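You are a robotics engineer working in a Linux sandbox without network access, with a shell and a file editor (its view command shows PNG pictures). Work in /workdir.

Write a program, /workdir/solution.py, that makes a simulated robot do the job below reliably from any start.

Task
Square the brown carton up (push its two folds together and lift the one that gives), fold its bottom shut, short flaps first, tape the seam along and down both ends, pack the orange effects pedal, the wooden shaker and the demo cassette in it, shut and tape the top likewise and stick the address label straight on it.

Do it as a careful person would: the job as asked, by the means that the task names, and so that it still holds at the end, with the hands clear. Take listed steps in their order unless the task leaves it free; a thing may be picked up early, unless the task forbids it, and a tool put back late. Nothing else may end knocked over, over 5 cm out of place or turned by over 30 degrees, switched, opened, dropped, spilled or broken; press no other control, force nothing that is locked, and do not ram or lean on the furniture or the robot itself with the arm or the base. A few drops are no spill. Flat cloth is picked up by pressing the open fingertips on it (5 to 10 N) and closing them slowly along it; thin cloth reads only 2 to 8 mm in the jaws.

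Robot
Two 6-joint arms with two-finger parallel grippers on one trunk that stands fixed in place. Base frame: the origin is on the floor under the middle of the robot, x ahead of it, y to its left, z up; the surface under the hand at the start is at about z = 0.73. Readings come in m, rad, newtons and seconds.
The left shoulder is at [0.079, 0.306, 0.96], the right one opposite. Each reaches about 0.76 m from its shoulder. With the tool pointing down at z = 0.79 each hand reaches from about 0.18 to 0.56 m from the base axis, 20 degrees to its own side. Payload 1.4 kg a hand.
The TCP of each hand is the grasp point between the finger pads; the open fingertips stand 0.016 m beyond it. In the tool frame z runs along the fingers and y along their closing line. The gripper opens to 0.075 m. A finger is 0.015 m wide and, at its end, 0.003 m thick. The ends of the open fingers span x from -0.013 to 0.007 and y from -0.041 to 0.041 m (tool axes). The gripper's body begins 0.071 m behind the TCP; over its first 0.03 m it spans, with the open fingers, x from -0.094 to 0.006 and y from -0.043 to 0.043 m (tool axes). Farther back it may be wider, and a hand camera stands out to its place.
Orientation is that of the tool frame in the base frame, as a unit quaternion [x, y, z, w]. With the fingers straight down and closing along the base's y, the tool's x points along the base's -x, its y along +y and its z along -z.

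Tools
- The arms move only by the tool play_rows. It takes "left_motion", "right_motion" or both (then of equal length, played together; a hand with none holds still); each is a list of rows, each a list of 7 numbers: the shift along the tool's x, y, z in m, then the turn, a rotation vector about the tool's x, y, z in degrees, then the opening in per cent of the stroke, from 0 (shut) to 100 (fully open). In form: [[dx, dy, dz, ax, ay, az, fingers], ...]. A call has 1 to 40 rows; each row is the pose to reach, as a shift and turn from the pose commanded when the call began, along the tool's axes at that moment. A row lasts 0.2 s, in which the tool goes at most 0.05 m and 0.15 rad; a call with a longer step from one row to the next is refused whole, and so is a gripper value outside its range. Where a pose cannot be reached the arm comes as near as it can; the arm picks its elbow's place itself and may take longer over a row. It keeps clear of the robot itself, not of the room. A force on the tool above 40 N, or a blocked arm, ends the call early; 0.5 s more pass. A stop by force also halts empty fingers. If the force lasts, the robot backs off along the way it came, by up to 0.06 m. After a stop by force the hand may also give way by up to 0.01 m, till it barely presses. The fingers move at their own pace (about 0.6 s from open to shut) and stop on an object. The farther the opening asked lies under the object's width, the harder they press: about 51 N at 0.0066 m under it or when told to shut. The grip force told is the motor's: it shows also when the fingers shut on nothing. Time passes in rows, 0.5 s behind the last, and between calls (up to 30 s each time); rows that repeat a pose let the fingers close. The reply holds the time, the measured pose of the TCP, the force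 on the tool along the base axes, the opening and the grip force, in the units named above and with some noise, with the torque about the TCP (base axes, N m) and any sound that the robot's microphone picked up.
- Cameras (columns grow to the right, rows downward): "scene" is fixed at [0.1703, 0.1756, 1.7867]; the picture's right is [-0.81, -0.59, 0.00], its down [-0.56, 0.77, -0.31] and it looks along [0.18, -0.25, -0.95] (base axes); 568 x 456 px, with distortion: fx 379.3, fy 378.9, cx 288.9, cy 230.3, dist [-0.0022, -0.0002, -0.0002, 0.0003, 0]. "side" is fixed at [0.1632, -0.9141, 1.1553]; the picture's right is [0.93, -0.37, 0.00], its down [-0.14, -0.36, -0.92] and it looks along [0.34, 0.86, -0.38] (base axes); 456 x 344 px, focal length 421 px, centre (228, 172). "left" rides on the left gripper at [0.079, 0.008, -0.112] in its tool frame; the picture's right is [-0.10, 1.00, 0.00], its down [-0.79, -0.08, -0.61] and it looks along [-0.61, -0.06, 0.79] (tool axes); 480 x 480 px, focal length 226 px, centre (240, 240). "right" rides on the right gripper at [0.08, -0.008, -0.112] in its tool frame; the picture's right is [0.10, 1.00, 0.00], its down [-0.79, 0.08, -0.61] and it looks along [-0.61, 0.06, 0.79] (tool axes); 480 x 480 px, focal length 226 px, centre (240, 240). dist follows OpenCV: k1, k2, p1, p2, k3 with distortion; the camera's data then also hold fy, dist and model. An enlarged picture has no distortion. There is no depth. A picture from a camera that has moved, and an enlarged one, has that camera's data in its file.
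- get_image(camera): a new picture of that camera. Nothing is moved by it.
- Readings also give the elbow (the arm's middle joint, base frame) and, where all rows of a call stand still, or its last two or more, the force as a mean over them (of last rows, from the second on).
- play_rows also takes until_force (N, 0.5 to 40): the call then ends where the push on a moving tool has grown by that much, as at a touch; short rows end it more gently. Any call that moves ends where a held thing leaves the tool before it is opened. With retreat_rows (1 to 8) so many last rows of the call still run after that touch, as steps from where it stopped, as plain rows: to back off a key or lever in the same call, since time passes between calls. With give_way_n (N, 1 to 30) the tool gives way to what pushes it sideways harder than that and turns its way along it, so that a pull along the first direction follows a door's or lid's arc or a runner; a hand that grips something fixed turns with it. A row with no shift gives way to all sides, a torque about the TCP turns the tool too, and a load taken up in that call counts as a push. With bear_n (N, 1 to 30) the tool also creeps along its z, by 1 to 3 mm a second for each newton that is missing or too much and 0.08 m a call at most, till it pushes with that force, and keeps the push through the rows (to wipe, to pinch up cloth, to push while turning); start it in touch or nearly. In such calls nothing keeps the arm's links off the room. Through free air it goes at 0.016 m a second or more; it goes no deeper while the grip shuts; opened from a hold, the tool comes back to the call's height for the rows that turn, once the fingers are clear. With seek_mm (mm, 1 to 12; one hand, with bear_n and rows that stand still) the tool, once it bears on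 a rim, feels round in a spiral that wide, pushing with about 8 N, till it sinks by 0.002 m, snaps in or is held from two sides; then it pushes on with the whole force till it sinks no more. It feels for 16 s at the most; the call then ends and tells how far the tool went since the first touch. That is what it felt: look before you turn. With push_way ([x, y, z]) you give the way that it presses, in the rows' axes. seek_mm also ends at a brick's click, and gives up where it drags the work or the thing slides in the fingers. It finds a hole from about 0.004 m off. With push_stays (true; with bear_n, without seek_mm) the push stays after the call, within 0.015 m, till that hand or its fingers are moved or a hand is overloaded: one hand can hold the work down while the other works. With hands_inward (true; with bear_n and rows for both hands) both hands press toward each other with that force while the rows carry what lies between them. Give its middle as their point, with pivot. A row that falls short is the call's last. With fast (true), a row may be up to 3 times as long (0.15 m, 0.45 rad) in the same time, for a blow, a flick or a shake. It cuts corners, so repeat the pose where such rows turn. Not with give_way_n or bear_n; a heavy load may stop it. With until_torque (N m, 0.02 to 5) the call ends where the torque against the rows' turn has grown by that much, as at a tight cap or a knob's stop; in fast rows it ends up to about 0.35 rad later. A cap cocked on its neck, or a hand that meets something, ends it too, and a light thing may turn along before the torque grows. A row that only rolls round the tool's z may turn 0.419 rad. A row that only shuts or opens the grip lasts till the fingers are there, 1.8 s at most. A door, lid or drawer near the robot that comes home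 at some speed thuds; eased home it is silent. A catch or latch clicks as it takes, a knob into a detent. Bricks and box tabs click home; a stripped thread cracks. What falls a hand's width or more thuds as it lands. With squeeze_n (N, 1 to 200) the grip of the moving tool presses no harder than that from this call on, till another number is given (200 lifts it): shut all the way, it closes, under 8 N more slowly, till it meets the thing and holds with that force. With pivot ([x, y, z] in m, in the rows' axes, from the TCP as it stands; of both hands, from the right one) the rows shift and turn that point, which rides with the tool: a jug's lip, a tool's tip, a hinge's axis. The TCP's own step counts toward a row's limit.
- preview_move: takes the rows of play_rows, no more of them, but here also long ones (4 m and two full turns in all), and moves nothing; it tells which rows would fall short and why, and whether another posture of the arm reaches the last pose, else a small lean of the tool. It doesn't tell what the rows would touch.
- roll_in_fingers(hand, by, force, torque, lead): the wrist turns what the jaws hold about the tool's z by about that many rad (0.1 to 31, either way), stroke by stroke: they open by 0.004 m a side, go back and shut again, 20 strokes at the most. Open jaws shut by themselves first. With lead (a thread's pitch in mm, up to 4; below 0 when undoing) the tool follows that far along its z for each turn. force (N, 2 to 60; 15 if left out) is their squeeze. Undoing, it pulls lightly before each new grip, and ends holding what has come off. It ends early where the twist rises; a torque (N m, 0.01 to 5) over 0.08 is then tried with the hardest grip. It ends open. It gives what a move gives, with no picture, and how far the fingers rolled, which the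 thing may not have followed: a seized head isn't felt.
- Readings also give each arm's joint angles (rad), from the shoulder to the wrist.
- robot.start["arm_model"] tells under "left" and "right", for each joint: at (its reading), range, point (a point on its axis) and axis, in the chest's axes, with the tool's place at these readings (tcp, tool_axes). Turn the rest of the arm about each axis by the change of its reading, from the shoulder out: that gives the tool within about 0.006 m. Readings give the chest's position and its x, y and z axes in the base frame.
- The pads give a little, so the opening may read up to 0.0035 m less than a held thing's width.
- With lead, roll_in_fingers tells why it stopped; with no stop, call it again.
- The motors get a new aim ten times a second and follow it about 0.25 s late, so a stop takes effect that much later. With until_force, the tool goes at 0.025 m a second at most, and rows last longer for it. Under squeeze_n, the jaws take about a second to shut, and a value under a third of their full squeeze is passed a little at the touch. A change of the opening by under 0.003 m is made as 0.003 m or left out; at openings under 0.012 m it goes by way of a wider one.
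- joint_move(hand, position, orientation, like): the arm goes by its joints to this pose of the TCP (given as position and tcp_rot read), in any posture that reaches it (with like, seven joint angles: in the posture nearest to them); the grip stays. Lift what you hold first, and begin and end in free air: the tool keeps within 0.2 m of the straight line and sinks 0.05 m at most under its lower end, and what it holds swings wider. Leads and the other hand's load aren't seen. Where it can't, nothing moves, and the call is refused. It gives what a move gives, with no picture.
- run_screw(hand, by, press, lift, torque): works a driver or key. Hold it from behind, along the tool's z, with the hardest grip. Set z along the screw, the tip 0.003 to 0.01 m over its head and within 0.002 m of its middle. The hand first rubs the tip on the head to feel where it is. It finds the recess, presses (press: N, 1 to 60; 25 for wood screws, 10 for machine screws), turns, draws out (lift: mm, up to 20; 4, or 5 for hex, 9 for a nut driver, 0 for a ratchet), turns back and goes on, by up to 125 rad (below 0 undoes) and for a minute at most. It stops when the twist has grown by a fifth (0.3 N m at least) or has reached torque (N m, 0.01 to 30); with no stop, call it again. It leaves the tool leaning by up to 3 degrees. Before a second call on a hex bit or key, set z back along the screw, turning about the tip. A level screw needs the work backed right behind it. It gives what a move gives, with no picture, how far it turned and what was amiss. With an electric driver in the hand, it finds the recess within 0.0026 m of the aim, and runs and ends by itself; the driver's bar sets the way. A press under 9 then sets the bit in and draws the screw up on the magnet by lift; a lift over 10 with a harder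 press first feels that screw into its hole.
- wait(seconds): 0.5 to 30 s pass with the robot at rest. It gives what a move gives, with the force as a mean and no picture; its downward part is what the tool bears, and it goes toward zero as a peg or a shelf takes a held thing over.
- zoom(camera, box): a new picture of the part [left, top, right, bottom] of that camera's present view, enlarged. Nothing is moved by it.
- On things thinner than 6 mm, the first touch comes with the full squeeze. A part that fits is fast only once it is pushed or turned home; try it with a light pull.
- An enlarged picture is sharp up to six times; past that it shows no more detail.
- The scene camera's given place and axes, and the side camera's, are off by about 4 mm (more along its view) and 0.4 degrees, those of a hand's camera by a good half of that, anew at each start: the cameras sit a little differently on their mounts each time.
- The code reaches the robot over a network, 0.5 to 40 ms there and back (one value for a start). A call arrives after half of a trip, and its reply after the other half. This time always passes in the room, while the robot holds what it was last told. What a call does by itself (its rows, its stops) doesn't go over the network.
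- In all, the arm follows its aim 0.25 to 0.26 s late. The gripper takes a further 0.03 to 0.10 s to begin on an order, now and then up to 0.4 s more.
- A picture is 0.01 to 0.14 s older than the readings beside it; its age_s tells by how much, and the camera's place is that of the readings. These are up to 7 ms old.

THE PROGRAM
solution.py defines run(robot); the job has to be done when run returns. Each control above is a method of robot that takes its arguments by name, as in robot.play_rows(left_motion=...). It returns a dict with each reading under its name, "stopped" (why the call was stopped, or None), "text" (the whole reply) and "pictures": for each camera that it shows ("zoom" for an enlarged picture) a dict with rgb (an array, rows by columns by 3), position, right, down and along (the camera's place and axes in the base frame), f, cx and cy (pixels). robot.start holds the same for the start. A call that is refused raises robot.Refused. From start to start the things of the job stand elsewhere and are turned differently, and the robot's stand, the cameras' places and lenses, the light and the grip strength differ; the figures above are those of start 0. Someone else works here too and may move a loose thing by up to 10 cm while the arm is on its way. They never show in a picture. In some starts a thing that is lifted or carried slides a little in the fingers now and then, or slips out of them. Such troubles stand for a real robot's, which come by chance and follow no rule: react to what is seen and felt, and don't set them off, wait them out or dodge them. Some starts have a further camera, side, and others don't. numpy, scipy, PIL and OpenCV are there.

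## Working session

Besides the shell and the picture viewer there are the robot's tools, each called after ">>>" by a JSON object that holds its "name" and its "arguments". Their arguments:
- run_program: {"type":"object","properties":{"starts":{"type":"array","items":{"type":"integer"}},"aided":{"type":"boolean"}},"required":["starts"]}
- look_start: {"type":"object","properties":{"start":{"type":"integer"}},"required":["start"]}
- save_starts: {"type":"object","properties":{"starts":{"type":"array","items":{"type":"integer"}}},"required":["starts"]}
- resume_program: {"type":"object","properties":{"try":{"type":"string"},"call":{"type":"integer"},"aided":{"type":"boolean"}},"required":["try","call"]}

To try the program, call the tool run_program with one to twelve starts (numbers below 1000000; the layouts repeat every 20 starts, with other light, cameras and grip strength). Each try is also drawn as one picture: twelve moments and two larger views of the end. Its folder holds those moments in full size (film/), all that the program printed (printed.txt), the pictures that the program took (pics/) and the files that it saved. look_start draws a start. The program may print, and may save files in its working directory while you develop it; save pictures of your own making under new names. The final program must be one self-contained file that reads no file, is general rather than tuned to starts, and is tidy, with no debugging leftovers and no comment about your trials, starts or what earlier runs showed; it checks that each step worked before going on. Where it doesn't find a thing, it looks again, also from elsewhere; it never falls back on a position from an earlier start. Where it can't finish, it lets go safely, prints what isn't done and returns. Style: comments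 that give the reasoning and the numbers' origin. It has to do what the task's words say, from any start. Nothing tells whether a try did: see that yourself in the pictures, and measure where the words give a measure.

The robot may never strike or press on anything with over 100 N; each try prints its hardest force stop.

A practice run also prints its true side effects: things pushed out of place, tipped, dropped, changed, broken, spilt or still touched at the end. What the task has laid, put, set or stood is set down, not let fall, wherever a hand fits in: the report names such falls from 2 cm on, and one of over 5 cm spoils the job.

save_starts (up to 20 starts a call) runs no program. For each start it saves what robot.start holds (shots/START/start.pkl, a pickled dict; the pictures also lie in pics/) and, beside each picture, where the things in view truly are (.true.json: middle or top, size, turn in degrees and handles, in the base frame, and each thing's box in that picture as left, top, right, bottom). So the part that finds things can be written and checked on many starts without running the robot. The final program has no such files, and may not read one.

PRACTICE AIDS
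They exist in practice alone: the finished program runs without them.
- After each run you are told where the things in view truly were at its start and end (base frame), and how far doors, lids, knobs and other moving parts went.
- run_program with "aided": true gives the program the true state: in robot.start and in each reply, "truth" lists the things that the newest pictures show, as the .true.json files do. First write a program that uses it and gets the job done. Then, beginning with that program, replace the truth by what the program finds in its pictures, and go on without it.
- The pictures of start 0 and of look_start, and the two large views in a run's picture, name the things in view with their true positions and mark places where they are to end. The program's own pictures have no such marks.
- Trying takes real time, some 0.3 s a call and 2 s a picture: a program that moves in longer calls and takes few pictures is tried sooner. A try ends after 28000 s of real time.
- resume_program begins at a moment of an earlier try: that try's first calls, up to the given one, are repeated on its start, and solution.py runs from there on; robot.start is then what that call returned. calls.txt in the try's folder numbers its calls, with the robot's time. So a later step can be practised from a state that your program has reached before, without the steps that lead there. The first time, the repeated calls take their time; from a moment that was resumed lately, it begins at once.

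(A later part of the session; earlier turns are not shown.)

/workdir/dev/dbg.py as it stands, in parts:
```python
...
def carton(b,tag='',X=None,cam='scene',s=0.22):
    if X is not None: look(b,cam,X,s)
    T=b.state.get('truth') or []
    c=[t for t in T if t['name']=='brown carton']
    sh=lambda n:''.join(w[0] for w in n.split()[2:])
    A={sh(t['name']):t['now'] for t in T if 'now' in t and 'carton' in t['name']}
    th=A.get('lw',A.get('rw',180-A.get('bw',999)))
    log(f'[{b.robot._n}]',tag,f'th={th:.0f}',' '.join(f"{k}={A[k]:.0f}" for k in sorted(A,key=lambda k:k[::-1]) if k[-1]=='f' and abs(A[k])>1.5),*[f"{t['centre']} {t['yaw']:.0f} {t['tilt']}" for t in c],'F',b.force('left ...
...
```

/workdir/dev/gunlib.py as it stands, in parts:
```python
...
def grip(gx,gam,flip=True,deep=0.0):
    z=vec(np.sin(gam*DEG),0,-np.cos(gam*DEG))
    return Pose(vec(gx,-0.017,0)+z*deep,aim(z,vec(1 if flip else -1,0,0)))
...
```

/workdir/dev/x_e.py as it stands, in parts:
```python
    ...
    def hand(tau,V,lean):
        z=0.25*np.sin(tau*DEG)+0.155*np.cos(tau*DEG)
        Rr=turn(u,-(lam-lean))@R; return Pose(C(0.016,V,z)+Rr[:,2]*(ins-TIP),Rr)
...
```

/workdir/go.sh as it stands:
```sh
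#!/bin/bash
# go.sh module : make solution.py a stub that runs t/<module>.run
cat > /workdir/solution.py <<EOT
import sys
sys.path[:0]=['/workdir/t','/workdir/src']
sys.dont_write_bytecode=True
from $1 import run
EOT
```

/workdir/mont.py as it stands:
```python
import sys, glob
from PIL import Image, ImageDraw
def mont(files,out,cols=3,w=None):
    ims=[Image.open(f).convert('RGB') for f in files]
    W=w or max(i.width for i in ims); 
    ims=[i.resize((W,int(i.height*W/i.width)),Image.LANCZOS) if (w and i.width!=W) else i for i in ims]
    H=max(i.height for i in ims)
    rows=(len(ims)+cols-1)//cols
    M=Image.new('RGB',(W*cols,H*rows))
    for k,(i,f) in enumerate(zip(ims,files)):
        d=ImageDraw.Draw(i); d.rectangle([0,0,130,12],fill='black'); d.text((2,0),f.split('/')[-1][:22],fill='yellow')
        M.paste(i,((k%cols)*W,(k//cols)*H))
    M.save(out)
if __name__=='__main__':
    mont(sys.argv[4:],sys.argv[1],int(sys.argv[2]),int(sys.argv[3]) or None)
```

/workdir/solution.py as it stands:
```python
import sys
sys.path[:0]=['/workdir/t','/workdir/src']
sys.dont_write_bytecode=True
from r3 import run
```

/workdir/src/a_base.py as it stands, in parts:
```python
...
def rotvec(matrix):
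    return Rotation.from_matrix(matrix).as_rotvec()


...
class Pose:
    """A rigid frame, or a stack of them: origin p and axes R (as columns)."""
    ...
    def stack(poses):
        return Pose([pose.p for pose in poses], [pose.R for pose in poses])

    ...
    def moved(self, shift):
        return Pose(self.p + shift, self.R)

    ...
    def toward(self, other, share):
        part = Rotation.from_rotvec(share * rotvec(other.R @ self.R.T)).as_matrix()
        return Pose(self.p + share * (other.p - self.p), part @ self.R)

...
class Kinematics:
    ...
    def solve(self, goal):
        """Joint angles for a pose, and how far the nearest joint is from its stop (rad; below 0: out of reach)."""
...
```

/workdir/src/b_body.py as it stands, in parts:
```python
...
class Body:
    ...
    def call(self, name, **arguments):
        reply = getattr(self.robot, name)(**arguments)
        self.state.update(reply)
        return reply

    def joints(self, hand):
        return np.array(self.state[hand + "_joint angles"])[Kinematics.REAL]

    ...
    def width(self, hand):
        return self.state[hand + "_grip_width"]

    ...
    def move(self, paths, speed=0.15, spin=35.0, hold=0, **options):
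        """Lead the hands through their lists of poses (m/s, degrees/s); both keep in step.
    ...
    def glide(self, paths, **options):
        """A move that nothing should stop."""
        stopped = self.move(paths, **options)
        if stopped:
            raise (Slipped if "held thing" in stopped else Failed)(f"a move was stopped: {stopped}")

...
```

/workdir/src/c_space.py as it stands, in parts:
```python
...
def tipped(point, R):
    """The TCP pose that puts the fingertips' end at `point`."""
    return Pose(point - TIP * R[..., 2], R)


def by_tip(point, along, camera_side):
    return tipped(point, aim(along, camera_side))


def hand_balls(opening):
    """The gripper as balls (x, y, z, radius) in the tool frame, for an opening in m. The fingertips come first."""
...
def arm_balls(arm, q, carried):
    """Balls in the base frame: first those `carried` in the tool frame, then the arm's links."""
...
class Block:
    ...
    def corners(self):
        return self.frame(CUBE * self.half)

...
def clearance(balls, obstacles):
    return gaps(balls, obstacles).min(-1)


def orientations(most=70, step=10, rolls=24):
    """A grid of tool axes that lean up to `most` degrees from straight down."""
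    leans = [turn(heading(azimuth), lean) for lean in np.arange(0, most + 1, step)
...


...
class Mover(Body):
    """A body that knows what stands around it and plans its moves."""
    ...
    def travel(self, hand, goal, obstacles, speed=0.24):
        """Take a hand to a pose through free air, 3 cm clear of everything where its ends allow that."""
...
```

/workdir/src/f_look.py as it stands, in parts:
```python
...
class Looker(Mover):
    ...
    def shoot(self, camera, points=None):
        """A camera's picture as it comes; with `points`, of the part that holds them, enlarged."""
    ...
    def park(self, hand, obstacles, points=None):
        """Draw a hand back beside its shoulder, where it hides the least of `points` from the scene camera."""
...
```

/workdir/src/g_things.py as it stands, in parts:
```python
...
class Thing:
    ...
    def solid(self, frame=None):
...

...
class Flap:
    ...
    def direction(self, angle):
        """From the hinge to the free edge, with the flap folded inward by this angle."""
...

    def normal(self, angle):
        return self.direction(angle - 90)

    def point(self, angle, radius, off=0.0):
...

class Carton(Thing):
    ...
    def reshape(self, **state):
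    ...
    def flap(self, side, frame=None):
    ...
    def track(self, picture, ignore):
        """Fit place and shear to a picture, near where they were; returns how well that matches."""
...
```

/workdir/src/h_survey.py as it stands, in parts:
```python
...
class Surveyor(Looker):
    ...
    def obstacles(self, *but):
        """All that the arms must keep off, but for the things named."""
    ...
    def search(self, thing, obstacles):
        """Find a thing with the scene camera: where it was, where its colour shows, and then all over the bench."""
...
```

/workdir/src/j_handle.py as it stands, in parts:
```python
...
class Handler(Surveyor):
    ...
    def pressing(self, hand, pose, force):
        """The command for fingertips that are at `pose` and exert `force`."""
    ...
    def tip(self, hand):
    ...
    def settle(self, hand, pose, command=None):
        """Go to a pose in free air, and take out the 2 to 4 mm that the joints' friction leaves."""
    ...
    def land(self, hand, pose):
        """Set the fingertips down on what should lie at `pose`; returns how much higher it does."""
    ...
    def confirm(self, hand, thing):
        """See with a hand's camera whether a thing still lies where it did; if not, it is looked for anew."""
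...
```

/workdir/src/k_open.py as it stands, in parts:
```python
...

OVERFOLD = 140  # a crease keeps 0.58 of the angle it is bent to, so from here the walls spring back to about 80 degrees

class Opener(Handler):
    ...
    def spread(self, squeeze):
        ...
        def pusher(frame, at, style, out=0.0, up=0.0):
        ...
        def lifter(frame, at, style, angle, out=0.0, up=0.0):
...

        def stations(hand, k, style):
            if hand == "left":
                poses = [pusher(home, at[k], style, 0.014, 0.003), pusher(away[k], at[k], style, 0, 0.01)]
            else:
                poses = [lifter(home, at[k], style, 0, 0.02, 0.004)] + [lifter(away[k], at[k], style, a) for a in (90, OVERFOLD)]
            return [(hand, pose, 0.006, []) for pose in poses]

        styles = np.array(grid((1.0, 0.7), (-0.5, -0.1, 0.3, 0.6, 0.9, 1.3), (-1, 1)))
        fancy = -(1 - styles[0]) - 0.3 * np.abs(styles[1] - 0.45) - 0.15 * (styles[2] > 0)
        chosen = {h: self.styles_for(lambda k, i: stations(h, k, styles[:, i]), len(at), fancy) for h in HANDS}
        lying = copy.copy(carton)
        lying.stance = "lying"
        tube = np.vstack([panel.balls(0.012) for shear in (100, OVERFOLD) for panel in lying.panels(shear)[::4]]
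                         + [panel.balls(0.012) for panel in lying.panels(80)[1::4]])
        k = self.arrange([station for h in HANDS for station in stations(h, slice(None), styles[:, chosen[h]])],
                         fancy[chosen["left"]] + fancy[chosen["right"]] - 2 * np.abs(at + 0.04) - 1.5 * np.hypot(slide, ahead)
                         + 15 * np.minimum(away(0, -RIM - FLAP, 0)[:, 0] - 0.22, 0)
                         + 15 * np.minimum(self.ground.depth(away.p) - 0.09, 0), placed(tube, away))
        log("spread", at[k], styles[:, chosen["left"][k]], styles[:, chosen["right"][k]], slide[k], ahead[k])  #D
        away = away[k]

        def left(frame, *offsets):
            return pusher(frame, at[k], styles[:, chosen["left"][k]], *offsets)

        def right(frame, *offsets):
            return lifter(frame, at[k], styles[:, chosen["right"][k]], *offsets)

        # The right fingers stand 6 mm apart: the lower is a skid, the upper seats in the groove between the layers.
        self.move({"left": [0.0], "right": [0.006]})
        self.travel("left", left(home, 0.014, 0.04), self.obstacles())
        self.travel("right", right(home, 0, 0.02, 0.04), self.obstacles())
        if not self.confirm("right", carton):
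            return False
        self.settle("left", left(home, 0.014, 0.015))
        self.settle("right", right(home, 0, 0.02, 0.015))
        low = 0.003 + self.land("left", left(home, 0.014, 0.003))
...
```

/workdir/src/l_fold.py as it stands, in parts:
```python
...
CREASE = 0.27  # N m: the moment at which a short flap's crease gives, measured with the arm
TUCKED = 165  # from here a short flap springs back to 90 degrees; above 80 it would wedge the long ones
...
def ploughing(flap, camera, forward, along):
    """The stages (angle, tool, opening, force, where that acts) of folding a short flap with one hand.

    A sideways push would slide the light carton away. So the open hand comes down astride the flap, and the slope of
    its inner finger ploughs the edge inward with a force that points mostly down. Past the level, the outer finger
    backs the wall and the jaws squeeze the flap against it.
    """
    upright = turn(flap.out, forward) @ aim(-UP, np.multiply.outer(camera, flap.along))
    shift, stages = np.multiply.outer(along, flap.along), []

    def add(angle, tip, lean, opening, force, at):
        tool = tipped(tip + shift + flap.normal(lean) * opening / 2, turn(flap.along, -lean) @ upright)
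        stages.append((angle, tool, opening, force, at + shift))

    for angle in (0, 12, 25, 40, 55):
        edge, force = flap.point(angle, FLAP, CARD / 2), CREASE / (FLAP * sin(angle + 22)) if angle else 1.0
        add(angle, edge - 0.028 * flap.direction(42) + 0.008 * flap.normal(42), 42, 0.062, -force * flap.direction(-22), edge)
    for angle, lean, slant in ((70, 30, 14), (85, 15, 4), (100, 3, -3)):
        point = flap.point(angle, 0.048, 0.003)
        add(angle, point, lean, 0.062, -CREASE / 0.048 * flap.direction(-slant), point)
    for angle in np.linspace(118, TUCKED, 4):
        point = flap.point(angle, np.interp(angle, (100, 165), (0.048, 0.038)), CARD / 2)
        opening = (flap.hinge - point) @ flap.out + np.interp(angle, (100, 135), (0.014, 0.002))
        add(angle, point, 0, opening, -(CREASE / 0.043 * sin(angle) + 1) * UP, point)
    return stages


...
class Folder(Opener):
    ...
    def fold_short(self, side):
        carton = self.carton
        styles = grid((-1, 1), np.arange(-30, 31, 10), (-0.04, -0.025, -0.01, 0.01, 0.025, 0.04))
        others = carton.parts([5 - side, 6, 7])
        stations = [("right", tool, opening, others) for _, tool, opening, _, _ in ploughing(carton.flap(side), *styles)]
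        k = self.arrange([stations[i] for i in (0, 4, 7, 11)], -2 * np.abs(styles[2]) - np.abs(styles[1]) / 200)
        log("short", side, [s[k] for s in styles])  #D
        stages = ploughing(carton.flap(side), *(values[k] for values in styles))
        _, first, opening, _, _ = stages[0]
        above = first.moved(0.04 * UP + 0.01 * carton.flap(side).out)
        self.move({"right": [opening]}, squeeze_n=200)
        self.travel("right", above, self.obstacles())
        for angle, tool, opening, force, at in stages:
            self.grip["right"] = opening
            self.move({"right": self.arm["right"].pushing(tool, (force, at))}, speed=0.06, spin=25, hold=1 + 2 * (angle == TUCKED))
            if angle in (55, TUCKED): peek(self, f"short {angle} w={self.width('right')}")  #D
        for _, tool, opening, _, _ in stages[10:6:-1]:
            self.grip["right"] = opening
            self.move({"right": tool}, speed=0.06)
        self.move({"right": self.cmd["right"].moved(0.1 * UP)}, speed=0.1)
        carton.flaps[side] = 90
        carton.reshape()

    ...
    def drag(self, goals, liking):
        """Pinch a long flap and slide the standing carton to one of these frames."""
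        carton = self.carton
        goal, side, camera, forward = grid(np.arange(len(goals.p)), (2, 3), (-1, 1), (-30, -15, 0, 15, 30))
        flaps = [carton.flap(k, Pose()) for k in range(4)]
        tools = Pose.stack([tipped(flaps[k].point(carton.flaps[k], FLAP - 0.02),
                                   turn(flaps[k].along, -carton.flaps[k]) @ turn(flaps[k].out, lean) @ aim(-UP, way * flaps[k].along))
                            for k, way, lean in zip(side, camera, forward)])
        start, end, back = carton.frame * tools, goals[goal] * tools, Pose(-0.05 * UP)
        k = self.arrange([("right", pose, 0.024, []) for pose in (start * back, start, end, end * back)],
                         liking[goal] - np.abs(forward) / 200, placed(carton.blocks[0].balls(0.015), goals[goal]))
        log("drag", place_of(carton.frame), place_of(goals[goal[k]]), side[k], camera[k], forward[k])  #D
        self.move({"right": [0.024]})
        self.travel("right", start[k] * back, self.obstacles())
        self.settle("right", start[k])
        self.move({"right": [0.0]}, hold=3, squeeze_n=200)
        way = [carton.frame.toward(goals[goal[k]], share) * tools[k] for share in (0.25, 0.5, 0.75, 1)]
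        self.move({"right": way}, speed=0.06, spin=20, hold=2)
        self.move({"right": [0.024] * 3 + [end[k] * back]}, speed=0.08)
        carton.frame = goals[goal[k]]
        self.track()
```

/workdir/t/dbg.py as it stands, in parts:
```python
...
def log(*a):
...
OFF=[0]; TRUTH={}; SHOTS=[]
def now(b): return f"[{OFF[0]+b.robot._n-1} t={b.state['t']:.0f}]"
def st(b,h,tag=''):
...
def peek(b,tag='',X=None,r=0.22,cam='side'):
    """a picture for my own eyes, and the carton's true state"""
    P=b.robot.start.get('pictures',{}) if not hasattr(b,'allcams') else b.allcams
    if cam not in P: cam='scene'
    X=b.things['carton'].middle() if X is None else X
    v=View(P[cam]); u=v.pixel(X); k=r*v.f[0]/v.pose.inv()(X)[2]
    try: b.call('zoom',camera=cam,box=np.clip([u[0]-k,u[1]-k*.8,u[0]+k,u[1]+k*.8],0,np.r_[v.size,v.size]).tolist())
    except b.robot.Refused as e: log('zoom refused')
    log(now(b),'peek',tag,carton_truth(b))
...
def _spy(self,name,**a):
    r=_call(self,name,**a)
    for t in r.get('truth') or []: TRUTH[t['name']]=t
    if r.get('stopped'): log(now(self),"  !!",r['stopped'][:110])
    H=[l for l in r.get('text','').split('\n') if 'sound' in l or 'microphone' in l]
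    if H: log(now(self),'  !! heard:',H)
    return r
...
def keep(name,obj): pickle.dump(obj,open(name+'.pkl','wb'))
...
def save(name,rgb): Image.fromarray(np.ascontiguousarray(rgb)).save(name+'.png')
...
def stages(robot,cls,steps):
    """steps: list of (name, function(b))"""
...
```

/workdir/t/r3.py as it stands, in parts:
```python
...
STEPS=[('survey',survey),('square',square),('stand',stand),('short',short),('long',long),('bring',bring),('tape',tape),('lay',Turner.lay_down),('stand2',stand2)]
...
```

```bash
cd /workdir; python3 - <<'E'
p='src/k_open.py'; s=open(p).read()
s=s.replace("OVERFOLD = 140  # a crease keeps 0.58 of the angle it is bent to, so from here the walls spring back to about 80 degrees",
"OVERFOLD = 155  # a crease keeps 0.58 of the angle it is bent to, so from here the walls spring back to near 90 degrees")
s=s.replace('''        def stations(hand, k, style):
            if hand == "left":
                poses = [pusher(home, at[k], style, 0.014, 0.003), pusher(away[k], at[k], style, 0, 0.01)]
            else:
                poses = [lifter(home, at[k], style, 0, 0.02, 0.004)] + [lifter(away[k], at[k], style, a) for a in (90, OVERFOLD)]
            return [(hand, pose, 0.006, []) for pose in poses]
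''','''        def saddle(frame, at, style, angle):
            """The right fingers, 26 mm apart, astride the tube's top right edge."""
            half = (180 - angle) / 2
            edge = xyz(LONG + 2 * SHORT * cos(angle), at, CARD / 2 + 2 * SHORT * sin(angle))
            return frame * by_tip(edge - (0.0145 * sin(half) / cos(half) - 0.004) * vec(sin(half), 0, cos(half)),
                                  xyz((0.3 - style[0]) * half / 45, style[1], -1), xyz(0, style[2], 0))

        def stations(hand, k, style):
            if hand == "left":
                poses = [pusher(home, at[k], style, 0.006, 0.003), pusher(away[k], at[k], style, 0, 0.01)]
            else:
                poses = [lifter(home, at[k], style, 0, 0.015, 0.004)] + [saddle(away[k], at[k], style, a) for a in (90, OVERFOLD)]
            return [(hand, pose, 0.006, []) for pose in poses]
''')
s=s.replace("for shear in (100, OVERFOLD) for panel","for shear in (100, 130, OVERFOLD) for panel")
a=s.index("        # The right fingers stand 6 mm apart"); b=s.index("        self.track()\n        return True")
s=s[:a]+'''        def touch_down(hand, pose, outward):
            """Land beside a fold, and close to it: a leaning fingertip that is slid along the bench digs in."""
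            for _ in range(3):
                self.settle(hand, pose.moved(0.014 * UP))
                height = self.land(hand, pose)
                if height < 0.004:
                    break
                pose = pose.moved(0.006 * outward)
            log("landed", hand, round(height, 4), np.round(home.inv()(self.tip(hand)), 3))  #D
            return height

        # The right fingers stand 6 mm apart: the lower is a skid, the upper seats in the groove between the layers.
        self.move({"left": [0.0], "right": [0.006]})
        self.travel("left", left(home, 0.003, 0.04), self.obstacles())
        self.travel("right", right(home, 0, 0.01, 0.04), self.obstacles())
        if not self.confirm("right", carton):
            return False
        low = 0.003 + touch_down("left", left(home, 0.003, 0.003), -u)
        skid = 0.004 + touch_down("right", right(home, 0, 0.01, 0.004), u)

        def push(force, angle, pose, down=0.0, frame=home, rise=0.0):
            way = u * cos(0.42 * angle) + UP * sin(0.42 * angle)  # from the one fingertip to the other
            hold_down = 0.0 if rise else 0.5 + 0.2 * force
            self.move({"left": self.pressing("left", left(frame, 0, low + rise), force * u - hold_down * UP),
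                       "right": self.pressing("right", pose.moved(rise * UP), -force * way - down * UP)},
                      speed=0.04, spin=15, hold=2)
            log(now(self), "push", force, angle, np.round(home.inv()(self.tip("left")), 3), np.round(home.inv()(self.tip("right")), 3))  #D
            return np.linalg.norm(self.tip("left") - self.tip("right"))

        push(4, 0, right(home, 0, 0.003, skid))
        flat = push(10, 0, right(home, 0, 0.003, skid), 1)
        push(squeeze - 3, 0, right(home, 0, 0.003, skid + 0.008), -0.5)
        for angle, share in ((8, 1), (15, 1), (25, 0.8), (40, 0.6)):
            apart = push(share * squeeze, angle, right(home, angle, 0, skid - 0.003))
        peek(self, "40") #D
        if flat - apart < 0.01:  # open to 40 degrees, the folds are 21 mm nearer; else it has only been tilted
            push(5, 20, right(home, 20, 0, skid))
            push(0, 0, right(home, 0, 0.003, skid + 0.005))
            self.glide({"left": left(home, 0.03, 0.05), "right": right(home, 0, 0.03, 0.05)})
            return False
        for angle, force in ((60, 6), (80, 4.5)):
            push(force, angle, right(home, angle, 0, skid - 0.003))

        def astride(frame, angle):
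            return saddle(frame, at[k], styles[:, chosen["right"][k]], angle)

        self.grip["right"] = 0.026
        push(4.5, 90, astride(home, 90), 1)
        if slide[k] or ahead[k]:
            for frame in (home, away):
                push(4.5, 90, astride(frame, 90), 0, frame, 0.006)
        push(2.5, 104, astride(away, 104), 7, away)
        peek(self, "104") #D

        def swing(angle, down, sideways=0.0):
            self.move({"right": self.pressing("right", astride(away, angle), -sideways * u - down * UP)}, speed=0.04, hold=2)

        # Past the upright and pressed down at its top edge, the tube stays put without the left hand.
        swing(104, 8, 1)
        carton.frame = away
        carton.reshape(stance="lying", shear=OVERFOLD)
        self.glide({"left": [left(away, 0.017, 0.02), left(away, 0.06, 0.1)]})
        self.park("left", self.obstacles(carton), carton.solid()[0].corners())
        for angle, down in ((115, 7), (135, 5), (OVERFOLD, 4)):
            swing(angle, down, 0.3)
        peek(self, "over") #D
        for angle, down in ((130, 1), (110, 0), (90, 0)):
            swing(angle, down)
        self.move({"right": self.cmd["right"].moved(0.05 * u + 0.05 * UP)}, speed=0.05)
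        carton.reshape(shear=88)
'''+s[b:]
open(p,'w').write(s)
p='src/l_fold.py'; s=open(p).read()
a=s.index("    for angle in (0, 12, 25, 40, 55):"); b=s.index("        point = flap.point(angle, 0.048, 0.003)")
s=s[:a]+'''    for angle in (0, 12, 25, 40, 55):
        edge, force = flap.point(angle, FLAP, CARD / 2), CREASE / (FLAP * sin(angle + 10)) if angle else 1.0
        add(angle, edge - 0.024 * flap.direction(55) + 0.007 * flap.normal(55), 55, 0.062, -force * flap.direction(-10), edge)
    for angle, lean, slant in ((72, 42, 8), (87, 22, 2), (100, 3, -3)):
'''+s[b:]
s=s.replace('''            if angle in (55, TUCKED): peek(self, f"short {angle} w={self.width('right')}")  #D''','''            if angle in (12, 25, 40, 55, 72, 100, TUCKED): peek(self, f"short {angle} w={self.width('right')} {self.force('right') @ carton.frame.R // 0.1 / 10}")  #D''')
s=s.replace("for i in (0, 4, 7, 11)]","for i in (0, 4, 5, 7, 11)]")
open(p,'w').write(s)
E
cat > t/r4.py <<'E'
from r3 import *
def run(robot): stages(robot,Dev,STEPS[:4])
E
./go.sh r4; cat > lg.sh <<'E'
#!/bin/bash
# lg.sh [pattern to drop]: logs of the newest run (all its starts)
n=$(ls -d /workdir/runs/*/ | sort | tail -1 | xargs basename | cut -c1-3)
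for d in /workdir/runs/${n}_*; do echo "== $d"; grep -v "${1:- push \| roll \|^places\|^resume}" $d/log.txt | cut -c1-${2:-170}; done
E
chmod +x lg.sh
```

```text
(no output)
```

>>> {"name": "resume_program", "arguments": {"try": "062_start5", "call": 118, "aided": true}}

```text
start 5: the program ran to its end; ended at 241 s after 57 calls; force stops 0; side effects: none; picture: runs/063_start5/film.png
truly, at the start (base frame, m): brown carton middle [0.475, -0.085, 0.732], turned -90.0 degrees; orange effects pedal middle [0.336, 0.144, 0.749], turned 178.0 degrees; brown carton inside top [0.43, -0.085, 0.808], turned -90.0 degrees; wooden shaker middle [0.465, 0.149, 0.748], turned -112.0 degrees; demo cassette middle [0.665, -0.16, 0.765], turned -88.0 degrees; address label middle [0.6, 0.155, 0.805], turned -90.0 degrees; woofer middle [0.415, 0.465, 0.759], turned -90.0 degrees; brass thumb nut middle [0.395, 0.563, 0.737], turned -90.0 degrees; brown carton front bottom flap middle [0.386, -0.085, 0.732], turned to 0.0 degrees (shut 90.0, open 0.0); brown carton left bottom flap middle [0.39, -0.055, 0.738], turned to 0.0 degrees (shut 90.0, open 0.0); brown carton back bottom flap middle [0.386, -0.235, 0.741], turned to 0.0 degrees (shut 90.0, open 0.0); woofer ring middle [0.415, 0.345, 0.735], turned -90.0 degrees; brown carton right bottom flap middle [0.39, -0.265, 0.734], turned to -0.0 degrees (shut 90.0, open 0.0); brown carton left wall middle [0.475, -0.055, 0.738], turned to 2.0 degrees (shut 90.0, open 0.0); brown carton back wall middle [0.475, -0.235, 0.741], turned to 178.0 degrees (shut 90.0, open 0.0); brown carton right wall middle [0.475, -0.265, 0.734], turned to 2.0 degrees (shut 90.0, open 0.0)
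truly, at the end (base frame, m): brown carton middle [0.394, -0.176, 0.856], turned -90.0 degrees; orange effects pedal middle [0.336, 0.144, 0.749], turned 178.0 degrees; brown carton inside top [0.47, -0.176, 0.901], turned -90.0 degrees; wooden shaker middle [0.465, 0.149, 0.748], turned -112.0 degrees; demo cassette middle [0.665, -0.16, 0.765], turned -88.0 degrees; address label middle [0.6, 0.155, 0.805], turned -90.0 degrees; brown carton front bottom flap middle [0.394, -0.176, 0.945], turned to 0.2 degrees (shut 90.0, open 0.0); brown carton right bottom flap middle [0.471, -0.248, 0.905], turned to 87.8 degrees (shut 90.0, open 0.0); woofer ring middle [0.415, 0.345, 0.735], turned -90.0 degrees; brown carton right wall middle [0.47, -0.286, 0.856], turned to 87.4 degrees (shut 90.0, open 0.0); woofer middle [0.415, 0.465, 0.759], turned -90.0 degrees; brown carton left bottom flap middle [0.469, -0.111, 0.903], turned to 90.7 degrees (shut 90.0, open 0.0); brown carton back bottom flap middle [0.548, -0.183, 0.945], turned to -1.3 degrees (shut 90.0, open 0.0); brown carton front top flap middle [0.394, -0.176, 0.768], turned to 0.5 degrees (shut 90.0, open 0.0); brown carton right top flap middle [0.469, -0.286, 0.772], turned to 0.0 degrees (shut 90.0, open 0.0); grey baffle middle [0.59, 0.338, 0.741], turned 0.0 degrees
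truly, parts that move: brown carton front bottom flap turns from 90 (shut) to 0 (open) degrees: 0 at the start, 0 to 0.2 on the way, 0.2 at the end; brown carton left bottom flap turns from 90 (shut) to 0 (open) degrees: 0 at the start, 0 to 160.2 on the way, 90.7 at the end; brown carton back bottom flap turns from 90 (shut) to 0 (open) degrees: 0 at the start, -5.9 to 0 on the way, -1.3 at the end; brown carton right bottom flap turns from 90 (shut) to 0 (open) degrees: -0 at the start, -0 to 164.2 on the way, 87.8 at the end; brown carton left wall turns from 90 (shut) to 0 (open) degrees: 2 at the start, 2 to 135 on the way, 87.4 at the end; brown carton back wall turns from 90 (shut) to 0 (open) degrees: 178 at the start, 45 to 178 on the way, 92.6 at the end; brown carton right wall turns from 90 (shut) to 0 (open) degrees: 2 at the start, 2 to 135 on the way, 87.4 at the end; brown carton left top flap turns from 90 (shut) to 0 (open) degrees: 0 at the start, 0 to 0 on the way, -0 at the end
```

```bash
cd /workdir; ./lg.sh
```

```text
== /workdir/runs/063_start5
arrange 31 0.18 0.7 [0.75, 0.18, 0.38, 0.65, 0.3]
short 1 [np.int64(-1), np.int64(20), np.float64(-0.025)]
[123 t=190] peek short 12 w=0.0608 [1.3 1.6 7.8] th=78 rbf=12 [0.387, -0.177, 0.856] -81 90
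[125 t=191] peek short 25 w=0.0612 [2.7 0.1 5.6] th=78 rbf=17 [0.387, -0.177, 0.856] -81 90
[127 t=192] peek short 40 w=0.0608 [ 2.8 -0.9  6.4] th=78 bbf=-2 rbf=21 [0.387, -0.167, 0.856] -81 90
[129 t=194] peek short 55 w=0.0608 [ 0.9 -0.8  7.7] th=78 bbf=-5 rbf=32 [0.387, -0.167, 0.856] -81 90
[131 t=195] peek short 72 w=0.0612 [-0.5 -0.3  5.5] th=87 bbf=-2 rbf=68 [0.401, -0.168, 0.856] -89 90
[134 t=198] peek short 100 w=0.0616 [-0.5  1.8  4.6] th=88 rbf=106 [0.402, -0.168, 0.856] -89 90
[139 t=202] peek short 165.0 w=0.0122 [-0.9  0.7  3.9] th=85 rbf=164 [0.4, -0.168, 0.857] -88 90
[146 t=210] track 0.97 [  0.475  -0.181 -87.121] 87 [ 0. 90.  0.  0.] | true th=87 rbf=100 [0.399, -0.182, 0.856] -87 90 err [-1.  1.  1.] -0.1
arrange 58 0.45 1.16 [1.0, 0.92, 0.91, 1.0, 0.45]
short 0 [np.int64(1), np.int64(-10), np.float64(0.025)]
[151 t=219] peek short 12 w=0.0612 [-0.9 -0.7 10.1] th=87 lbf=12 rbf=100 [0.399, -0.182, 0.856] -87 90
[153 t=220] peek short 25 w=0.0616 [-2.2  1.1  5.4] th=88 lbf=19 rbf=88 [0.399, -0.186, 0.856] -87 90
[155 t=221] peek short 40 w=0.0616 [-1.2  0.8  5.1] th=87 lbf=33 rbf=88 [0.399, -0.186, 0.856] -87 90
[157 t=222] peek short 55 w=0.0616 [ 0.7 -0.9  4. ] th=87 lbf=49 rbf=88 [0.399, -0.186, 0.856] -87 90
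[159 t=224] peek short 72 w=0.0616 [-0.2 -1.   3.4] th=87 lbf=74 rbf=88 [0.399, -0.186, 0.856] -87 90
[162 t=227] peek short 100 w=0.0619 [ 1.1 -0.7  3.2] th=87 lbf=102 rbf=88 [0.399, -0.186, 0.856] -87 90
[167 t=231] peek short 165.0 w=0.0133 [1.  0.  4.9] th=87 lbf=160 rbf=88 [0.397, -0.187, 0.858] -88 90
[174 t=240] track 0.99 [  0.47   -0.179 -90.285] 87 [90. 90.  0.  0.] | true th=87 lbf=91 rbf=88 [0.394, -0.176, 0.856] -90 90 err [-1.  1.  1.] -0.3
MARK short call 175 t=241 real 46
```

```bash
cd /workdir; sed -i 's/if angle in (12, 25, 40, 55, 72, 100, TUCKED): peek/if angle in (55, TUCKED): peek/' src/l_fold.py; ./go.sh r3
```

```text
(no output)
```

>>> {"name": "run_program", "arguments": {"starts": [9,5], "aided": true}}

```text
start 9: the program ran to its end; ended at 336 s after 214 calls; force stops 0; side effects: none; picture: runs/064_start9/film.png
truly, at the start (base frame, m): brown carton middle [0.375, -0.185, 0.732], turned -90.0 degrees; orange effects pedal middle [0.564, -0.095, 0.749], turned -102.0 degrees; brown carton inside top [0.33, -0.185, 0.808], turned -90.0 degrees; wooden shaker middle [0.364, 0.108, 0.748], turned -13.0 degrees; demo cassette middle [0.565, -0.26, 0.765], turned -88.0 degrees; address label middle [0.5, 0.055, 0.805], turned -90.0 degrees; woofer middle [0.315, 0.365, 0.759], turned -90.0 degrees; brass thumb nut middle [0.295, 0.463, 0.737], turned -90.0 degrees; brass thumb nut middle [0.35, 0.463, 0.737], turned -90.0 degrees; woofer ring middle [0.315, 0.245, 0.735], turned -90.0 degrees; plywood frame middle [0.49, 0.385, 0.742], turned 0.0 degrees; brown carton left bottom flap middle [0.29, -0.155, 0.738], turned to 0.0 degrees (shut 90.0, open 0.0); brown carton front bottom flap middle [0.286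, -0.185, 0.732], turned to 0.0 degrees (shut 90.0, open 0.0); brown carton left wall middle [0.375, -0.155, 0.738], turned to 2.0 degrees (shut 90.0, open 0.0); brown carton back bottom flap middle [0.286, -0.335, 0.741], turned to 0.0 degrees (shut 90.0, open 0.0); brown carton back wall middle [0.375, -0.335, 0.741], turned to 178.0 degrees (shut 90.0, open 0.0)
truly, at the end (base frame, m): brown carton middle [0.382, -0.178, 0.732], turned -94.0 degrees; orange effects pedal middle [0.564, -0.095, 0.749], turned -102.0 degrees; brown carton inside top [0.338, -0.174, 0.808], turned -94.0 degrees; wooden shaker middle [0.364, 0.108, 0.748], turned -13.0 degrees; demo cassette middle [0.565, -0.26, 0.765], turned -88.0 degrees; address label middle [0.5, 0.055, 0.805], turned -90.0 degrees; brown carton right wall middle [0.37, -0.357, 0.734], turned to 2.0 degrees (shut 90.0, open 0.0); brown carton right bottom flap middle [0.285, -0.351, 0.734], turned to -0.0 degrees (shut 90.0, open 0.0); brown carton back wall middle [0.372, -0.327, 0.741], turned to 178.0 degrees (shut 90.0, open 0.0); brown carton back bottom flap middle [0.283, -0.321, 0.741], turned to 0.0 degrees (shut 90.0, open 0.0); red tape gun middle [0.424, -0.571, 0.759], turned 10.0 degrees; brown carton right top flap middle [0.454, -0.363, 0.734], turned to -0.0 degrees (shut 90.0, open 0.0); brown carton back top flap middle [0.46, -0.333, 0.741], turned to 0.0 degrees (shut 90.0, open 0.0); woofer middle [0.315, 0.365, 0.759], turned -90.0 degrees; woofer ring middle [0.315, 0.245, 0.735], turned -90.0 degrees; brass thumb nut middle [0.295, 0.463, 0.737], turned -90.0 degrees
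truly, parts that move: brown carton left bottom flap turns from 90 (shut) to 0 (open) degrees: 0 at the start, 0 to 0 on the way, 0 at the end; brown carton front bottom flap turns from 90 (shut) to 0 (open) degrees: 0 at the start, 0 to 0 on the way, 0 at the end; brown carton left wall turns from 90 (shut) to 0 (open) degrees: 2 at the start, 2 to 2 on the way, 2 at the end; brown carton back bottom flap turns from 90 (shut) to 0 (open) degrees: 0 at the start, 0 to 0 on the way, 0 at the end; brown carton back wall turns from 90 (shut) to 0 (open) degrees: 178 at the start, 178 to 178 on the way, 178 at the end; brown carton right bottom flap turns from 90 (shut) to 0 (open) degrees: -0 at the start, -0 to -0 on the way, -0 at the end; brown carton right wall turns from 90 (shut) to 0 (open) degrees: 2 at the start, 2 to 2 on the way, 2 at the end; brown carton left top flap turns from 90 (shut) to 0 (open) degrees: 0 at the start, 0 to 0 on the way, 0 at the end

start 5: the program ran to its end; ended at 197 s after 162 calls; force stops 0; side effects: none; picture: runs/064_start5/film.png
truly, at the start (base frame, m): brown carton middle [0.475, -0.085, 0.732], turned -90.0 degrees; orange effects pedal middle [0.336, 0.144, 0.749], turned 178.0 degrees; brown carton inside top [0.43, -0.085, 0.808], turned -90.0 degrees; wooden shaker middle [0.465, 0.149, 0.748], turned -112.0 degrees; demo cassette middle [0.665, -0.16, 0.765], turned -88.0 degrees; address label middle [0.6, 0.155, 0.805], turned -90.0 degrees; woofer middle [0.415, 0.465, 0.759], turned -90.0 degrees; brass thumb nut middle [0.395, 0.563, 0.737], turned -90.0 degrees; brown carton front bottom flap middle [0.386, -0.085, 0.732], turned to 0.0 degrees (shut 90.0, open 0.0); brown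 carton left bottom flap middle [0.39, -0.055, 0.738], turned to 0.0 degrees (shut 90.0, open 0.0); brown carton back bottom flap middle [0.386, -0.235, 0.741], turned to 0.0 degrees (shut 90.0, open 0.0); woofer ring middle [0.415, 0.345, 0.735], turned -90.0 degrees; brown carton right bottom flap middle [0.39, -0.265, 0.734], turned to -0.0 degrees (shut 90.0, open 0.0); brown carton left wall middle [0.475, -0.055, 0.738], turned to 2.0 degrees (shut 90.0, open 0.0); brown carton back wall middle [0.475, -0.235, 0.741], turned to 178.0 degrees (shut 90.0, open 0.0); brown carton right wall middle [0.475, -0.265, 0.734], turned to 2.0 degrees (shut 90.0, open 0.0)
truly, at the end (base frame, m): brown carton middle [0.467, -0.123, 0.732], turned -112.0 degrees; orange effects pedal middle [0.336, 0.144, 0.749], turned 178.0 degrees; brown carton inside top [0.426, -0.107, 0.808], turned -112.0 degrees; wooden shaker middle [0.465, 0.149, 0.748], turned -112.0 degrees; demo cassette middle [0.665, -0.16, 0.765], turned -88.0 degrees; address label middle [0.6, 0.155, 0.805], turned -90.0 degrees; woofer middle [0.415, 0.465, 0.759], turned -90.0 degrees; woofer ring middle [0.415, 0.345, 0.735], turned -90.0 degrees; brown carton right bottom flap middle [0.336, -0.219, 0.801], turned to -1.3 degrees (shut 90.0, open 0.0); plywood frame middle [0.59, 0.485, 0.742], turned 0.0 degrees; grey baffle middle [0.59, 0.338, 0.741], turned 0.0 degrees; brown carton right wall middle [0.415, -0.25, 0.802], turned to 66.4 degrees (shut 90.0, open 0.0); brown carton back bottom flap middle [0.362, -0.145, 0.874], turned to -0.8 degrees (shut 90.0, open 0.0); brown carton back wall middle [0.444, -0.179, 0.873], turned to 113.6 degrees (shut 90.0, open 0.0); brown carton right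 top flap middle [0.494, -0.282, 0.802], turned to -0.0 degrees (shut 90.0, open 0.0); speaker back panel middle [0.57, 0.665, 0.788], turned -90.0 degrees
truly, parts that move: brown carton front bottom flap turns from 90 (shut) to 0 (open) degrees: 0 at the start, 0 to 1 on the way, 1 at the end; brown carton left bottom flap turns from 90 (shut) to 0 (open) degrees: 0 at the start, -1.5 to 3.2 on the way, -1.3 at the end; brown carton back bottom flap turns from 90 (shut) to 0 (open) degrees: 0 at the start, -0.9 to 4.7 on the way, -0.8 at the end; brown carton right bottom flap turns from 90 (shut) to 0 (open) degrees: -0 at the start, -2 to 2.4 on the way, -1.3 at the end; brown carton left wall turns from 90 (shut) to 0 (open) degrees: 2 at the start, 2 to 135 on the way, 66.4 at the end; brown carton back wall turns from 90 (shut) to 0 (open) degrees: 178 at the start, 45 to 178 on the way, 113.6 at the end; brown carton right wall turns from 90 (shut) to 0 (open) degrees: 2 at the start, 2 to 135 on the way, 66.4 at the end; brown carton left top flap turns from 90 (shut) to 0 (open) degrees: 0 at the start, 0 to 0 on the way, -0 at the end
```

```bash
cd /workdir; ./lg.sh " push \| roll \|^places\|^errors\|^arrange"
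```

```text
== /workdir/runs/064_start5
MARK survey call 66 t=82 real 63
[67 t=82] track 0.99 [  0.475  -0.084 -90.164] 2 [0. 0. 0. 0.] | true th=-819  [0.475, -0.085, 0.732] -90 0 
spread -0.04 [ 1.   0.6 -1. ] [ 1.   0.6 -1. ] 0.08 0.0
confirm carton 0.99 [-1.   2.2  0.3]
landed left -0.0008 [-0.111 -0.038  0.002]
landed right -0.0009 [ 0.265 -0.041  0.003]
[85 t=117] peek 40 th=45  [0.478, -0.083, 0.732] -89 0
[92 t=129] peek 104 th=112 lbf=3 [0.472, -0.171, 0.733] -90 1
[99 t=142] peek over th=135 bbf=5 rbf=2 [0.513, -0.117, 0.732] -90 0
[104 t=151] track 0.8 [  0.489  -0.23  -88.002] 90 [0. 0. 0. 0.] | true th=84 rbf=-2 [0.48, -0.227, 0.764] -89 15 err [  9.  -3. -32.] 1.0
MARK square call 105 t=153 real 59
stand [  0.42  -0.14 -74.  ] -1 0 0.0 14
[117 t=186] track 0.17 [  0.42  -0.14 -74.  ] 90 [0. 0. 0. 0.] | true th=66  [0.467, -0.123, 0.732] -112 0 err [ 27.   4. 125.] 38.0
[160 t=190] track 0.8 [  0.809  -0.678 179.97 ] 90 [0. 0. 0. 0.] | true th=66  [0.467, -0.123, 0.732] -112 0 err [ 342. -478.  125.] -68.0
MARK stand call 161 t=197 real 58
Traceback (most recent call last):
  File "/workdir/t/dbg.py", line 76, in stages
    try: s(b)
         ~^^^
  File "/workdir/t/r3.py", line 9, in short
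    for s in (1,0): b.fold_short(s); b.track()
                    ~~~~~~~~~~~~^^^
  File "/workdir/src/l_fold.py", line 48, in fold_short
    k = self.arrange([stations[i] for i in (0, 4, 5, 7, 11)], -2 * np.abs(styles[2]) - np.abs(styles[1]) / 200)
  File "/workdir/src/j_handle.py", line 113, in arrange
    raise Failed("there is no room for the hands")
a_base.Failed: there is no room for the hands

[162 t=197] peek failed th=66  [0.467, -0.123, 0.732] -112 0
== /workdir/runs/064_start9
MARK survey call 66 t=86 real 65
[67 t=86] track 0.99 [  0.375  -0.186 -90.034] 2 [0. 0. 0. 0.] | true th=2  [0.375, -0.185, 0.732] -90 0 
spread -0.085 [ 1.   0.3 -1. ] [ 1.   0.3 -1. ] 0.08 0.0
confirm carton 0.99 [ 1.4  4.5 -0.4]
landed left -0.0019 [-0.123 -0.068  0.001]
landed right -0.0031 [ 0.265 -0.086  0.001]
[88 t=126] peek 40 th=2  [0.382, -0.178, 0.732] -94 0
[95 t=138] peek 104 th=2  [0.382, -0.178, 0.732] -94 0
[102 t=151] peek over th=2  [0.382, -0.178, 0.732] -94 0
[107 t=160] track 0.88 [  0.375  -0.177 -96.044] 54 [0. 0. 0. 0.] | true th=2  [0.382, -0.178, 0.732] -94 0 err [-7.  1. -0.] -2.0
MARK square call 108 t=162 real 49
stand [  0.4   -0.26 -81.  ] 1 -20 -0.03 0
[120 t=200] track 0.41 [  0.4   -0.26 -81.  ] 54 [0. 0. 0. 0.] | true th=2  [0.382, -0.178, 0.732] -94 0 err [-51. -48. 125.] 13.0
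Traceback (most recent call last):
  File "/workdir/t/dbg.py", line 76, in stages
    try: s(b)
         ~^^^
  File "/workdir/t/r3.py", line 7, in stand
    def stand(b): b.stand_up(*b.work_places((T1,T2)))
                  ~~~~~~~~~~^^^^^^^^^^^^^^^^^^^^^^^^^
  File "/workdir/src/k_open.py", line 185, in stand_up
    self.track()
    ~~~~~~~~~~^^
  File "/workdir/src/h_survey.py", line 90, in track
    self.find(carton)
    ~~~~~~~~~^^^^^^^^
  File "/workdir/src/h_survey.py", line 78, in find
    raise Failed(f"the {thing.name} is not to be seen")
a_base.Failed: the carton is not to be seen

[214 t=336] peek failed th=2  [0.382, -0.178, 0.732] -94 0
```

```bash
cd /workdir; grep " push " runs/064_start9/log.txt | head -8| cut -c1-150; cat > pk.sh <<'E'
#!/bin/bash
# pk.sh run cols width tag... : montage of the peek pictures whose log line matches
d=/workdir/runs/$1; cols=$2; w=$3; shift 3
python3 - "$d" "$cols" "$w" "$@" <<'P'
import sys,re,os,glob,subprocess
d,cols,w=sys.argv[1:4]; out=[]
for l in open(d+'/peeks.txt'):
    n,tag=l.strip().split(' ',1)
    if any(re.search(t,tag) for t in sys.argv[4:]): out.append(f'{d}/pk{n}.png')
subprocess.run(['python3','/workdir/mont.py','/workdir/v/a.png',cols,w]+out)
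P
E
chmod +x pk.sh; python3 - <<'E'
p='/workdir/t/dbg.py'; s=open(p).read()
s=s.replace("    try: b.call('zoom',camera=cam,box=np.clip([u[0]-k,u[1]-k*.8,u[0]+k,u[1]+k*.8],0,np.r_[v.size,v.size]).tolist())",
"""    try:
        r=b.call('zoom',camera=cam,box=np.clip([u[0]-k,u[1]-k*.8,u[0]+k,u[1]+k*.8],0,np.r_[v.size,v.size]).tolist())
        n=OFF[0]+b.robot._n-1; save(f'pk{n:03d}',r['pictures']['zoom']['rgb']); open('peeks.txt','a').write(f'{n:03d} {tag}\\n')""")
open(p,'w').write(s)
E
ls runs/064_start9/pics | grep png | tail -22 | head -8 | tr '\n' ' '; ls runs/064_start9/pics | grep "^\(08\|09\|10\|11\).*png" | tr '\n' ' '
```

```text
[81 t=116] push 4 0 [-0.113 -0.068  0.021] [ 0.241 -0.092  0.007]
[82 t=118] push 10 0 [-0.093 -0.066  0.04 ] [ 0.217 -0.097  0.022]
[83 t=119] push 13 0 [-0.084 -0.065  0.051] [ 0.2   -0.102  0.043]
[84 t=121] push 16 8 [-0.074 -0.066  0.061] [ 0.186 -0.107  0.058]
[85 t=122] push 16 15 [-0.074 -0.066  0.061] [ 0.183 -0.106  0.073]
[86 t=124] push 12.8 25 [-0.08  -0.066  0.054] [ 0.187 -0.103  0.086]
[87 t=126] push 9.6 40 [-0.089 -0.064  0.045] [ 0.182 -0.099  0.107]
[89 t=128] push 6 60 [-0.1   -0.065  0.035] [ 0.159 -0.095  0.132]
186_zoom.png 187_zoom.png 188_zoom.png 189_zoom.png 190_zoom.png 191_zoom.png 192_zoom.png 193_zoom.png 085_right.png 104_zoom.png 113_zoom.png 
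```

```bash
cd /workdir; python3 - <<'E'
p='/workdir/t/dbg.py'; s=open(p).read()
s=s.replace("    H=[l for l in r.get('text','').split('\\n') if 'sound' in l or 'microphone' in l]","""    if name=='play_rows' and not r.get('stopped') and re.search('short|near as|clear of',r['text']): log(now(self),'  !!',[l[:200] for l in r['text'].split('\\n') if re.search('short|near as|clear of',l)])
    H=[l for l in r.get('text','').split('\\n') if 'sound' in l or 'microphone' in l]""")
open(p,'w').write(s)
E
sed -i 's/^OVERFOLD = 155.*/OVERFOLD = 137  # the corners give up to 135 degrees, and from there spring back to about 85/' src/k_open.py
cat > t/e1.py <<'E'
from r3 import *
def exp(b):
    home=b.carton.frame
    P=home*by_tip(xyz(-0.111,-0.085,0.017),xyz(1,0.3,-1),xyz(0,-1,0))
    b.travel('left',P.moved(0.03*UP),b.obstacles()); st(b,'left'); log(b.state['text'])
    b.move({'left':P},hold=2); st(b,'left'); log(b.state['text']); log(b.arm['left'].solve(P),b.joints('left'))
    peek(b,'x',P.p+0.1*UP,0.3); b.shoot('scene')
def run(robot): stages(robot,Dev,[STEPS[0],('e',exp)])
E
./go.sh e1
```

```text
(no output)
```

>>> {"name": "resume_program", "arguments": {"try": "064_start9", "call": 66, "aided": true}}

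```text
start 9: the program ran to its end; ended at 93 s after 5 calls; force stops 0; side effects: none; picture: runs/065_start9/film.png
truly, at the start (base frame, m): brown carton middle [0.375, -0.185, 0.732], turned -90.0 degrees; orange effects pedal middle [0.564, -0.095, 0.749], turned -102.0 degrees; brown carton inside top [0.33, -0.185, 0.808], turned -90.0 degrees; wooden shaker middle [0.364, 0.108, 0.748], turned -13.0 degrees; demo cassette middle [0.565, -0.26, 0.765], turned -88.0 degrees; address label middle [0.5, 0.055, 0.805], turned -90.0 degrees; woofer middle [0.315, 0.365, 0.759], turned -90.0 degrees; brass thumb nut middle [0.295, 0.463, 0.737], turned -90.0 degrees; brass thumb nut middle [0.35, 0.463, 0.737], turned -90.0 degrees; woofer ring middle [0.315, 0.245, 0.735], turned -90.0 degrees; plywood frame middle [0.49, 0.385, 0.742], turned 0.0 degrees; brown carton left bottom flap middle [0.29, -0.155, 0.738], turned to 0.0 degrees (shut 90.0, open 0.0); brown carton front bottom flap middle [0.286, -0.185, 0.732], turned to 0.0 degrees (shut 90.0, open 0.0); brown carton left wall middle [0.375, -0.155, 0.738], turned to 2.0 degrees (shut 90.0, open 0.0); brown carton back bottom flap middle [0.286, -0.335, 0.741], turned to 0.0 degrees (shut 90.0, open 0.0); brown carton back wall middle [0.375, -0.335, 0.741], turned to 178.0 degrees (shut 90.0, open 0.0)
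truly, at the end (base frame, m): brown carton middle [0.375, -0.185, 0.732], turned -90.0 degrees; orange effects pedal middle [0.564, -0.095, 0.749], turned -102.0 degrees; brown carton inside top [0.33, -0.185, 0.808], turned -90.0 degrees; wooden shaker middle [0.364, 0.108, 0.748], turned -13.0 degrees; demo cassette middle [0.565, -0.26, 0.765], turned -88.0 degrees; address label middle [0.5, 0.055, 0.805], turned -90.0 degrees; brown carton left bottom flap middle [0.29, -0.155, 0.738], turned to 0.0 degrees (shut 90.0, open 0.0); brown carton left wall middle [0.375, -0.155, 0.738], turned to 2.0 degrees (shut 90.0, open 0.0); brown carton front bottom flap middle [0.286, -0.185, 0.732], turned to 0.0 degrees (shut 90.0, open 0.0); brown carton left top flap middle [0.46, -0.155, 0.738], turned to 0.0 degrees (shut 90.0, open 0.0); brown carton front top flap middle [0.464, -0.185, 0.732], turned to 0.0 degrees (shut 90.0, open 0.0); label feeder middle [0.526, 0.055, 0.767], turned -90.0 degrees; brown carton back bottom flap middle [0.286, -0.335, 0.741], turned to 0.0 degrees (shut 90.0, open 0.0); brown carton back wall middle [0.375, -0.335, 0.741], turned to 178.0 degrees (shut 90.0, open 0.0); woofer ring middle [0.315, 0.245, 0.735], turned -90.0 degrees; brown carton right bottom flap middle [0.29, -0.365, 0.734], turned to -0.0 degrees (shut 90.0, open 0.0)
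truly, parts that move: brown carton left bottom flap turns from 90 (shut) to 0 (open) degrees: 0 at the start, 0 to 0 on the way, 0 at the end; brown carton front bottom flap turns from 90 (shut) to 0 (open) degrees: 0 at the start, 0 to 0 on the way, 0 at the end; brown carton left wall turns from 90 (shut) to 0 (open) degrees: 2 at the start, 2 to 2 on the way, 2 at the end; brown carton back bottom flap turns from 90 (shut) to 0 (open) degrees: 0 at the start, 0 to 0 on the way, 0 at the end; brown carton back wall turns from 90 (shut) to 0 (open) degrees: 178 at the start, 178 to 178 on the way, 178 at the end; brown carton right bottom flap turns from 90 (shut) to 0 (open) degrees: -0 at the start, -0 to -0 on the way, -0 at the end; brown carton right wall turns from 90 (shut) to 0 (open) degrees: 2 at the start, 2 to 2 on the way, 2 at the end; brown carton left top flap turns from 90 (shut) to 0 (open) degrees: 0 at the start, 0 to 0 on the way, 0 at the end
```

```bash
cd /workdir; ./lg.sh "^left_\|^right_\|^chest" 400
```

```text
== /workdir/runs/065_start9
resume /workdir/ck/85.70_1.7512_0.6796.pkl 85.70_1.7511_0.6796
[67 t=91]   !! ["left hand out of reach, approached as far as the arm can: row 22 (row 22: the arm would meet the robot's body; short by 0.004 m and 0.017 rad)"]
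[67 t=91]  left: tip [295 -71 779] lag [5 5 2] F [-1.2  0.7  0.3] w 0.0
t: 90.8
left hand out of reach, approached as far as the arm can: row 22 (row 22: the arm would meet the robot's body; short by 0.004 m and 0.017 rad)
left joints allow a turn about the tool's z of: [3.142, -1.047]
[68 t=92]   !! ["left hand out of reach, approached as far as the arm can: row 1 (row 1: the arm would meet the robot's body; short by 0.029 m and 0.0 rad)"]
[68 t=92]  left: tip [294 -71 778] lag [ 4  5 31] F [0.3 0.1 0. ] w 0.0
t: 91.5
left hand out of reach, approached as far as the arm can: row 1 (row 1: the arm would meet the robot's body; short by 0.029 m and 0.0 rad)
left joints allow a turn about the tool's z of: [3.142, -1.047]
(array([ 0.7959,  0.6731,  2.298 , -0.6017,  1.1855,  0.9888]), np.float64(0.7562823835198156)) [ 0.78   0.55   2.311 -0.489  1.187  0.984]
[69 t=92] peek x th=2  [0.375, -0.185, 0.732] -90 0
MARK e call 71 t=93 real 5
```

```bash
cd /workdir; cat > t/e2.py <<'E'
from r3 import *
def run(robot):
    b=Mover(robot); rng=np.random.default_rng(1); out=[]
    G=orientations(80)
    for h,sg in (('left',1),('right',-1)):
        arm=b.arm[h]; n=0
        while n<200:
            R=G[rng.integers(len(G))]
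            y=sg*rng.uniform(-0.15,0.4); z=rng.uniform(0.735,0.95)
            A=tipped(vec(0.38,y+rng.normal()*0.05,z+rng.uniform(0,0.05)),R); Z=tipped(vec(0.12,y,z),R)
            line=Pose.stack([A.toward(Z,s) for s in np.linspace(0,1,27)]); q,m=arm.solve(line)
            c=clearance(arm_balls(arm,q,hand_balls(0.075)),b.trunk)
            if c[0]<0.07 or c.min()>0: continue
            k=int(np.argmax(c<0))
            if m[:k+1].min()<0.1: continue
            Z=line[k]; rows=[]
            for P in (A,Z):
                s=b.cmd[h].inv()*P; rows.append([*s.p,*(rotvec(s.R)/DEG),100 if n%2 else 0])
            try: t=robot.preview_move(**{h+'_motion':np.array(rows).tolist()})['text']
            except robot.Refused as e: t='refused '+str(e)
            out.append((h,A,Z,rows[0][6],t)); n+=1
            if n<4: log(t)
    keep('prev',(out,dict(robot.start)))
E
./go.sh e2
```

```text
(no output)
```

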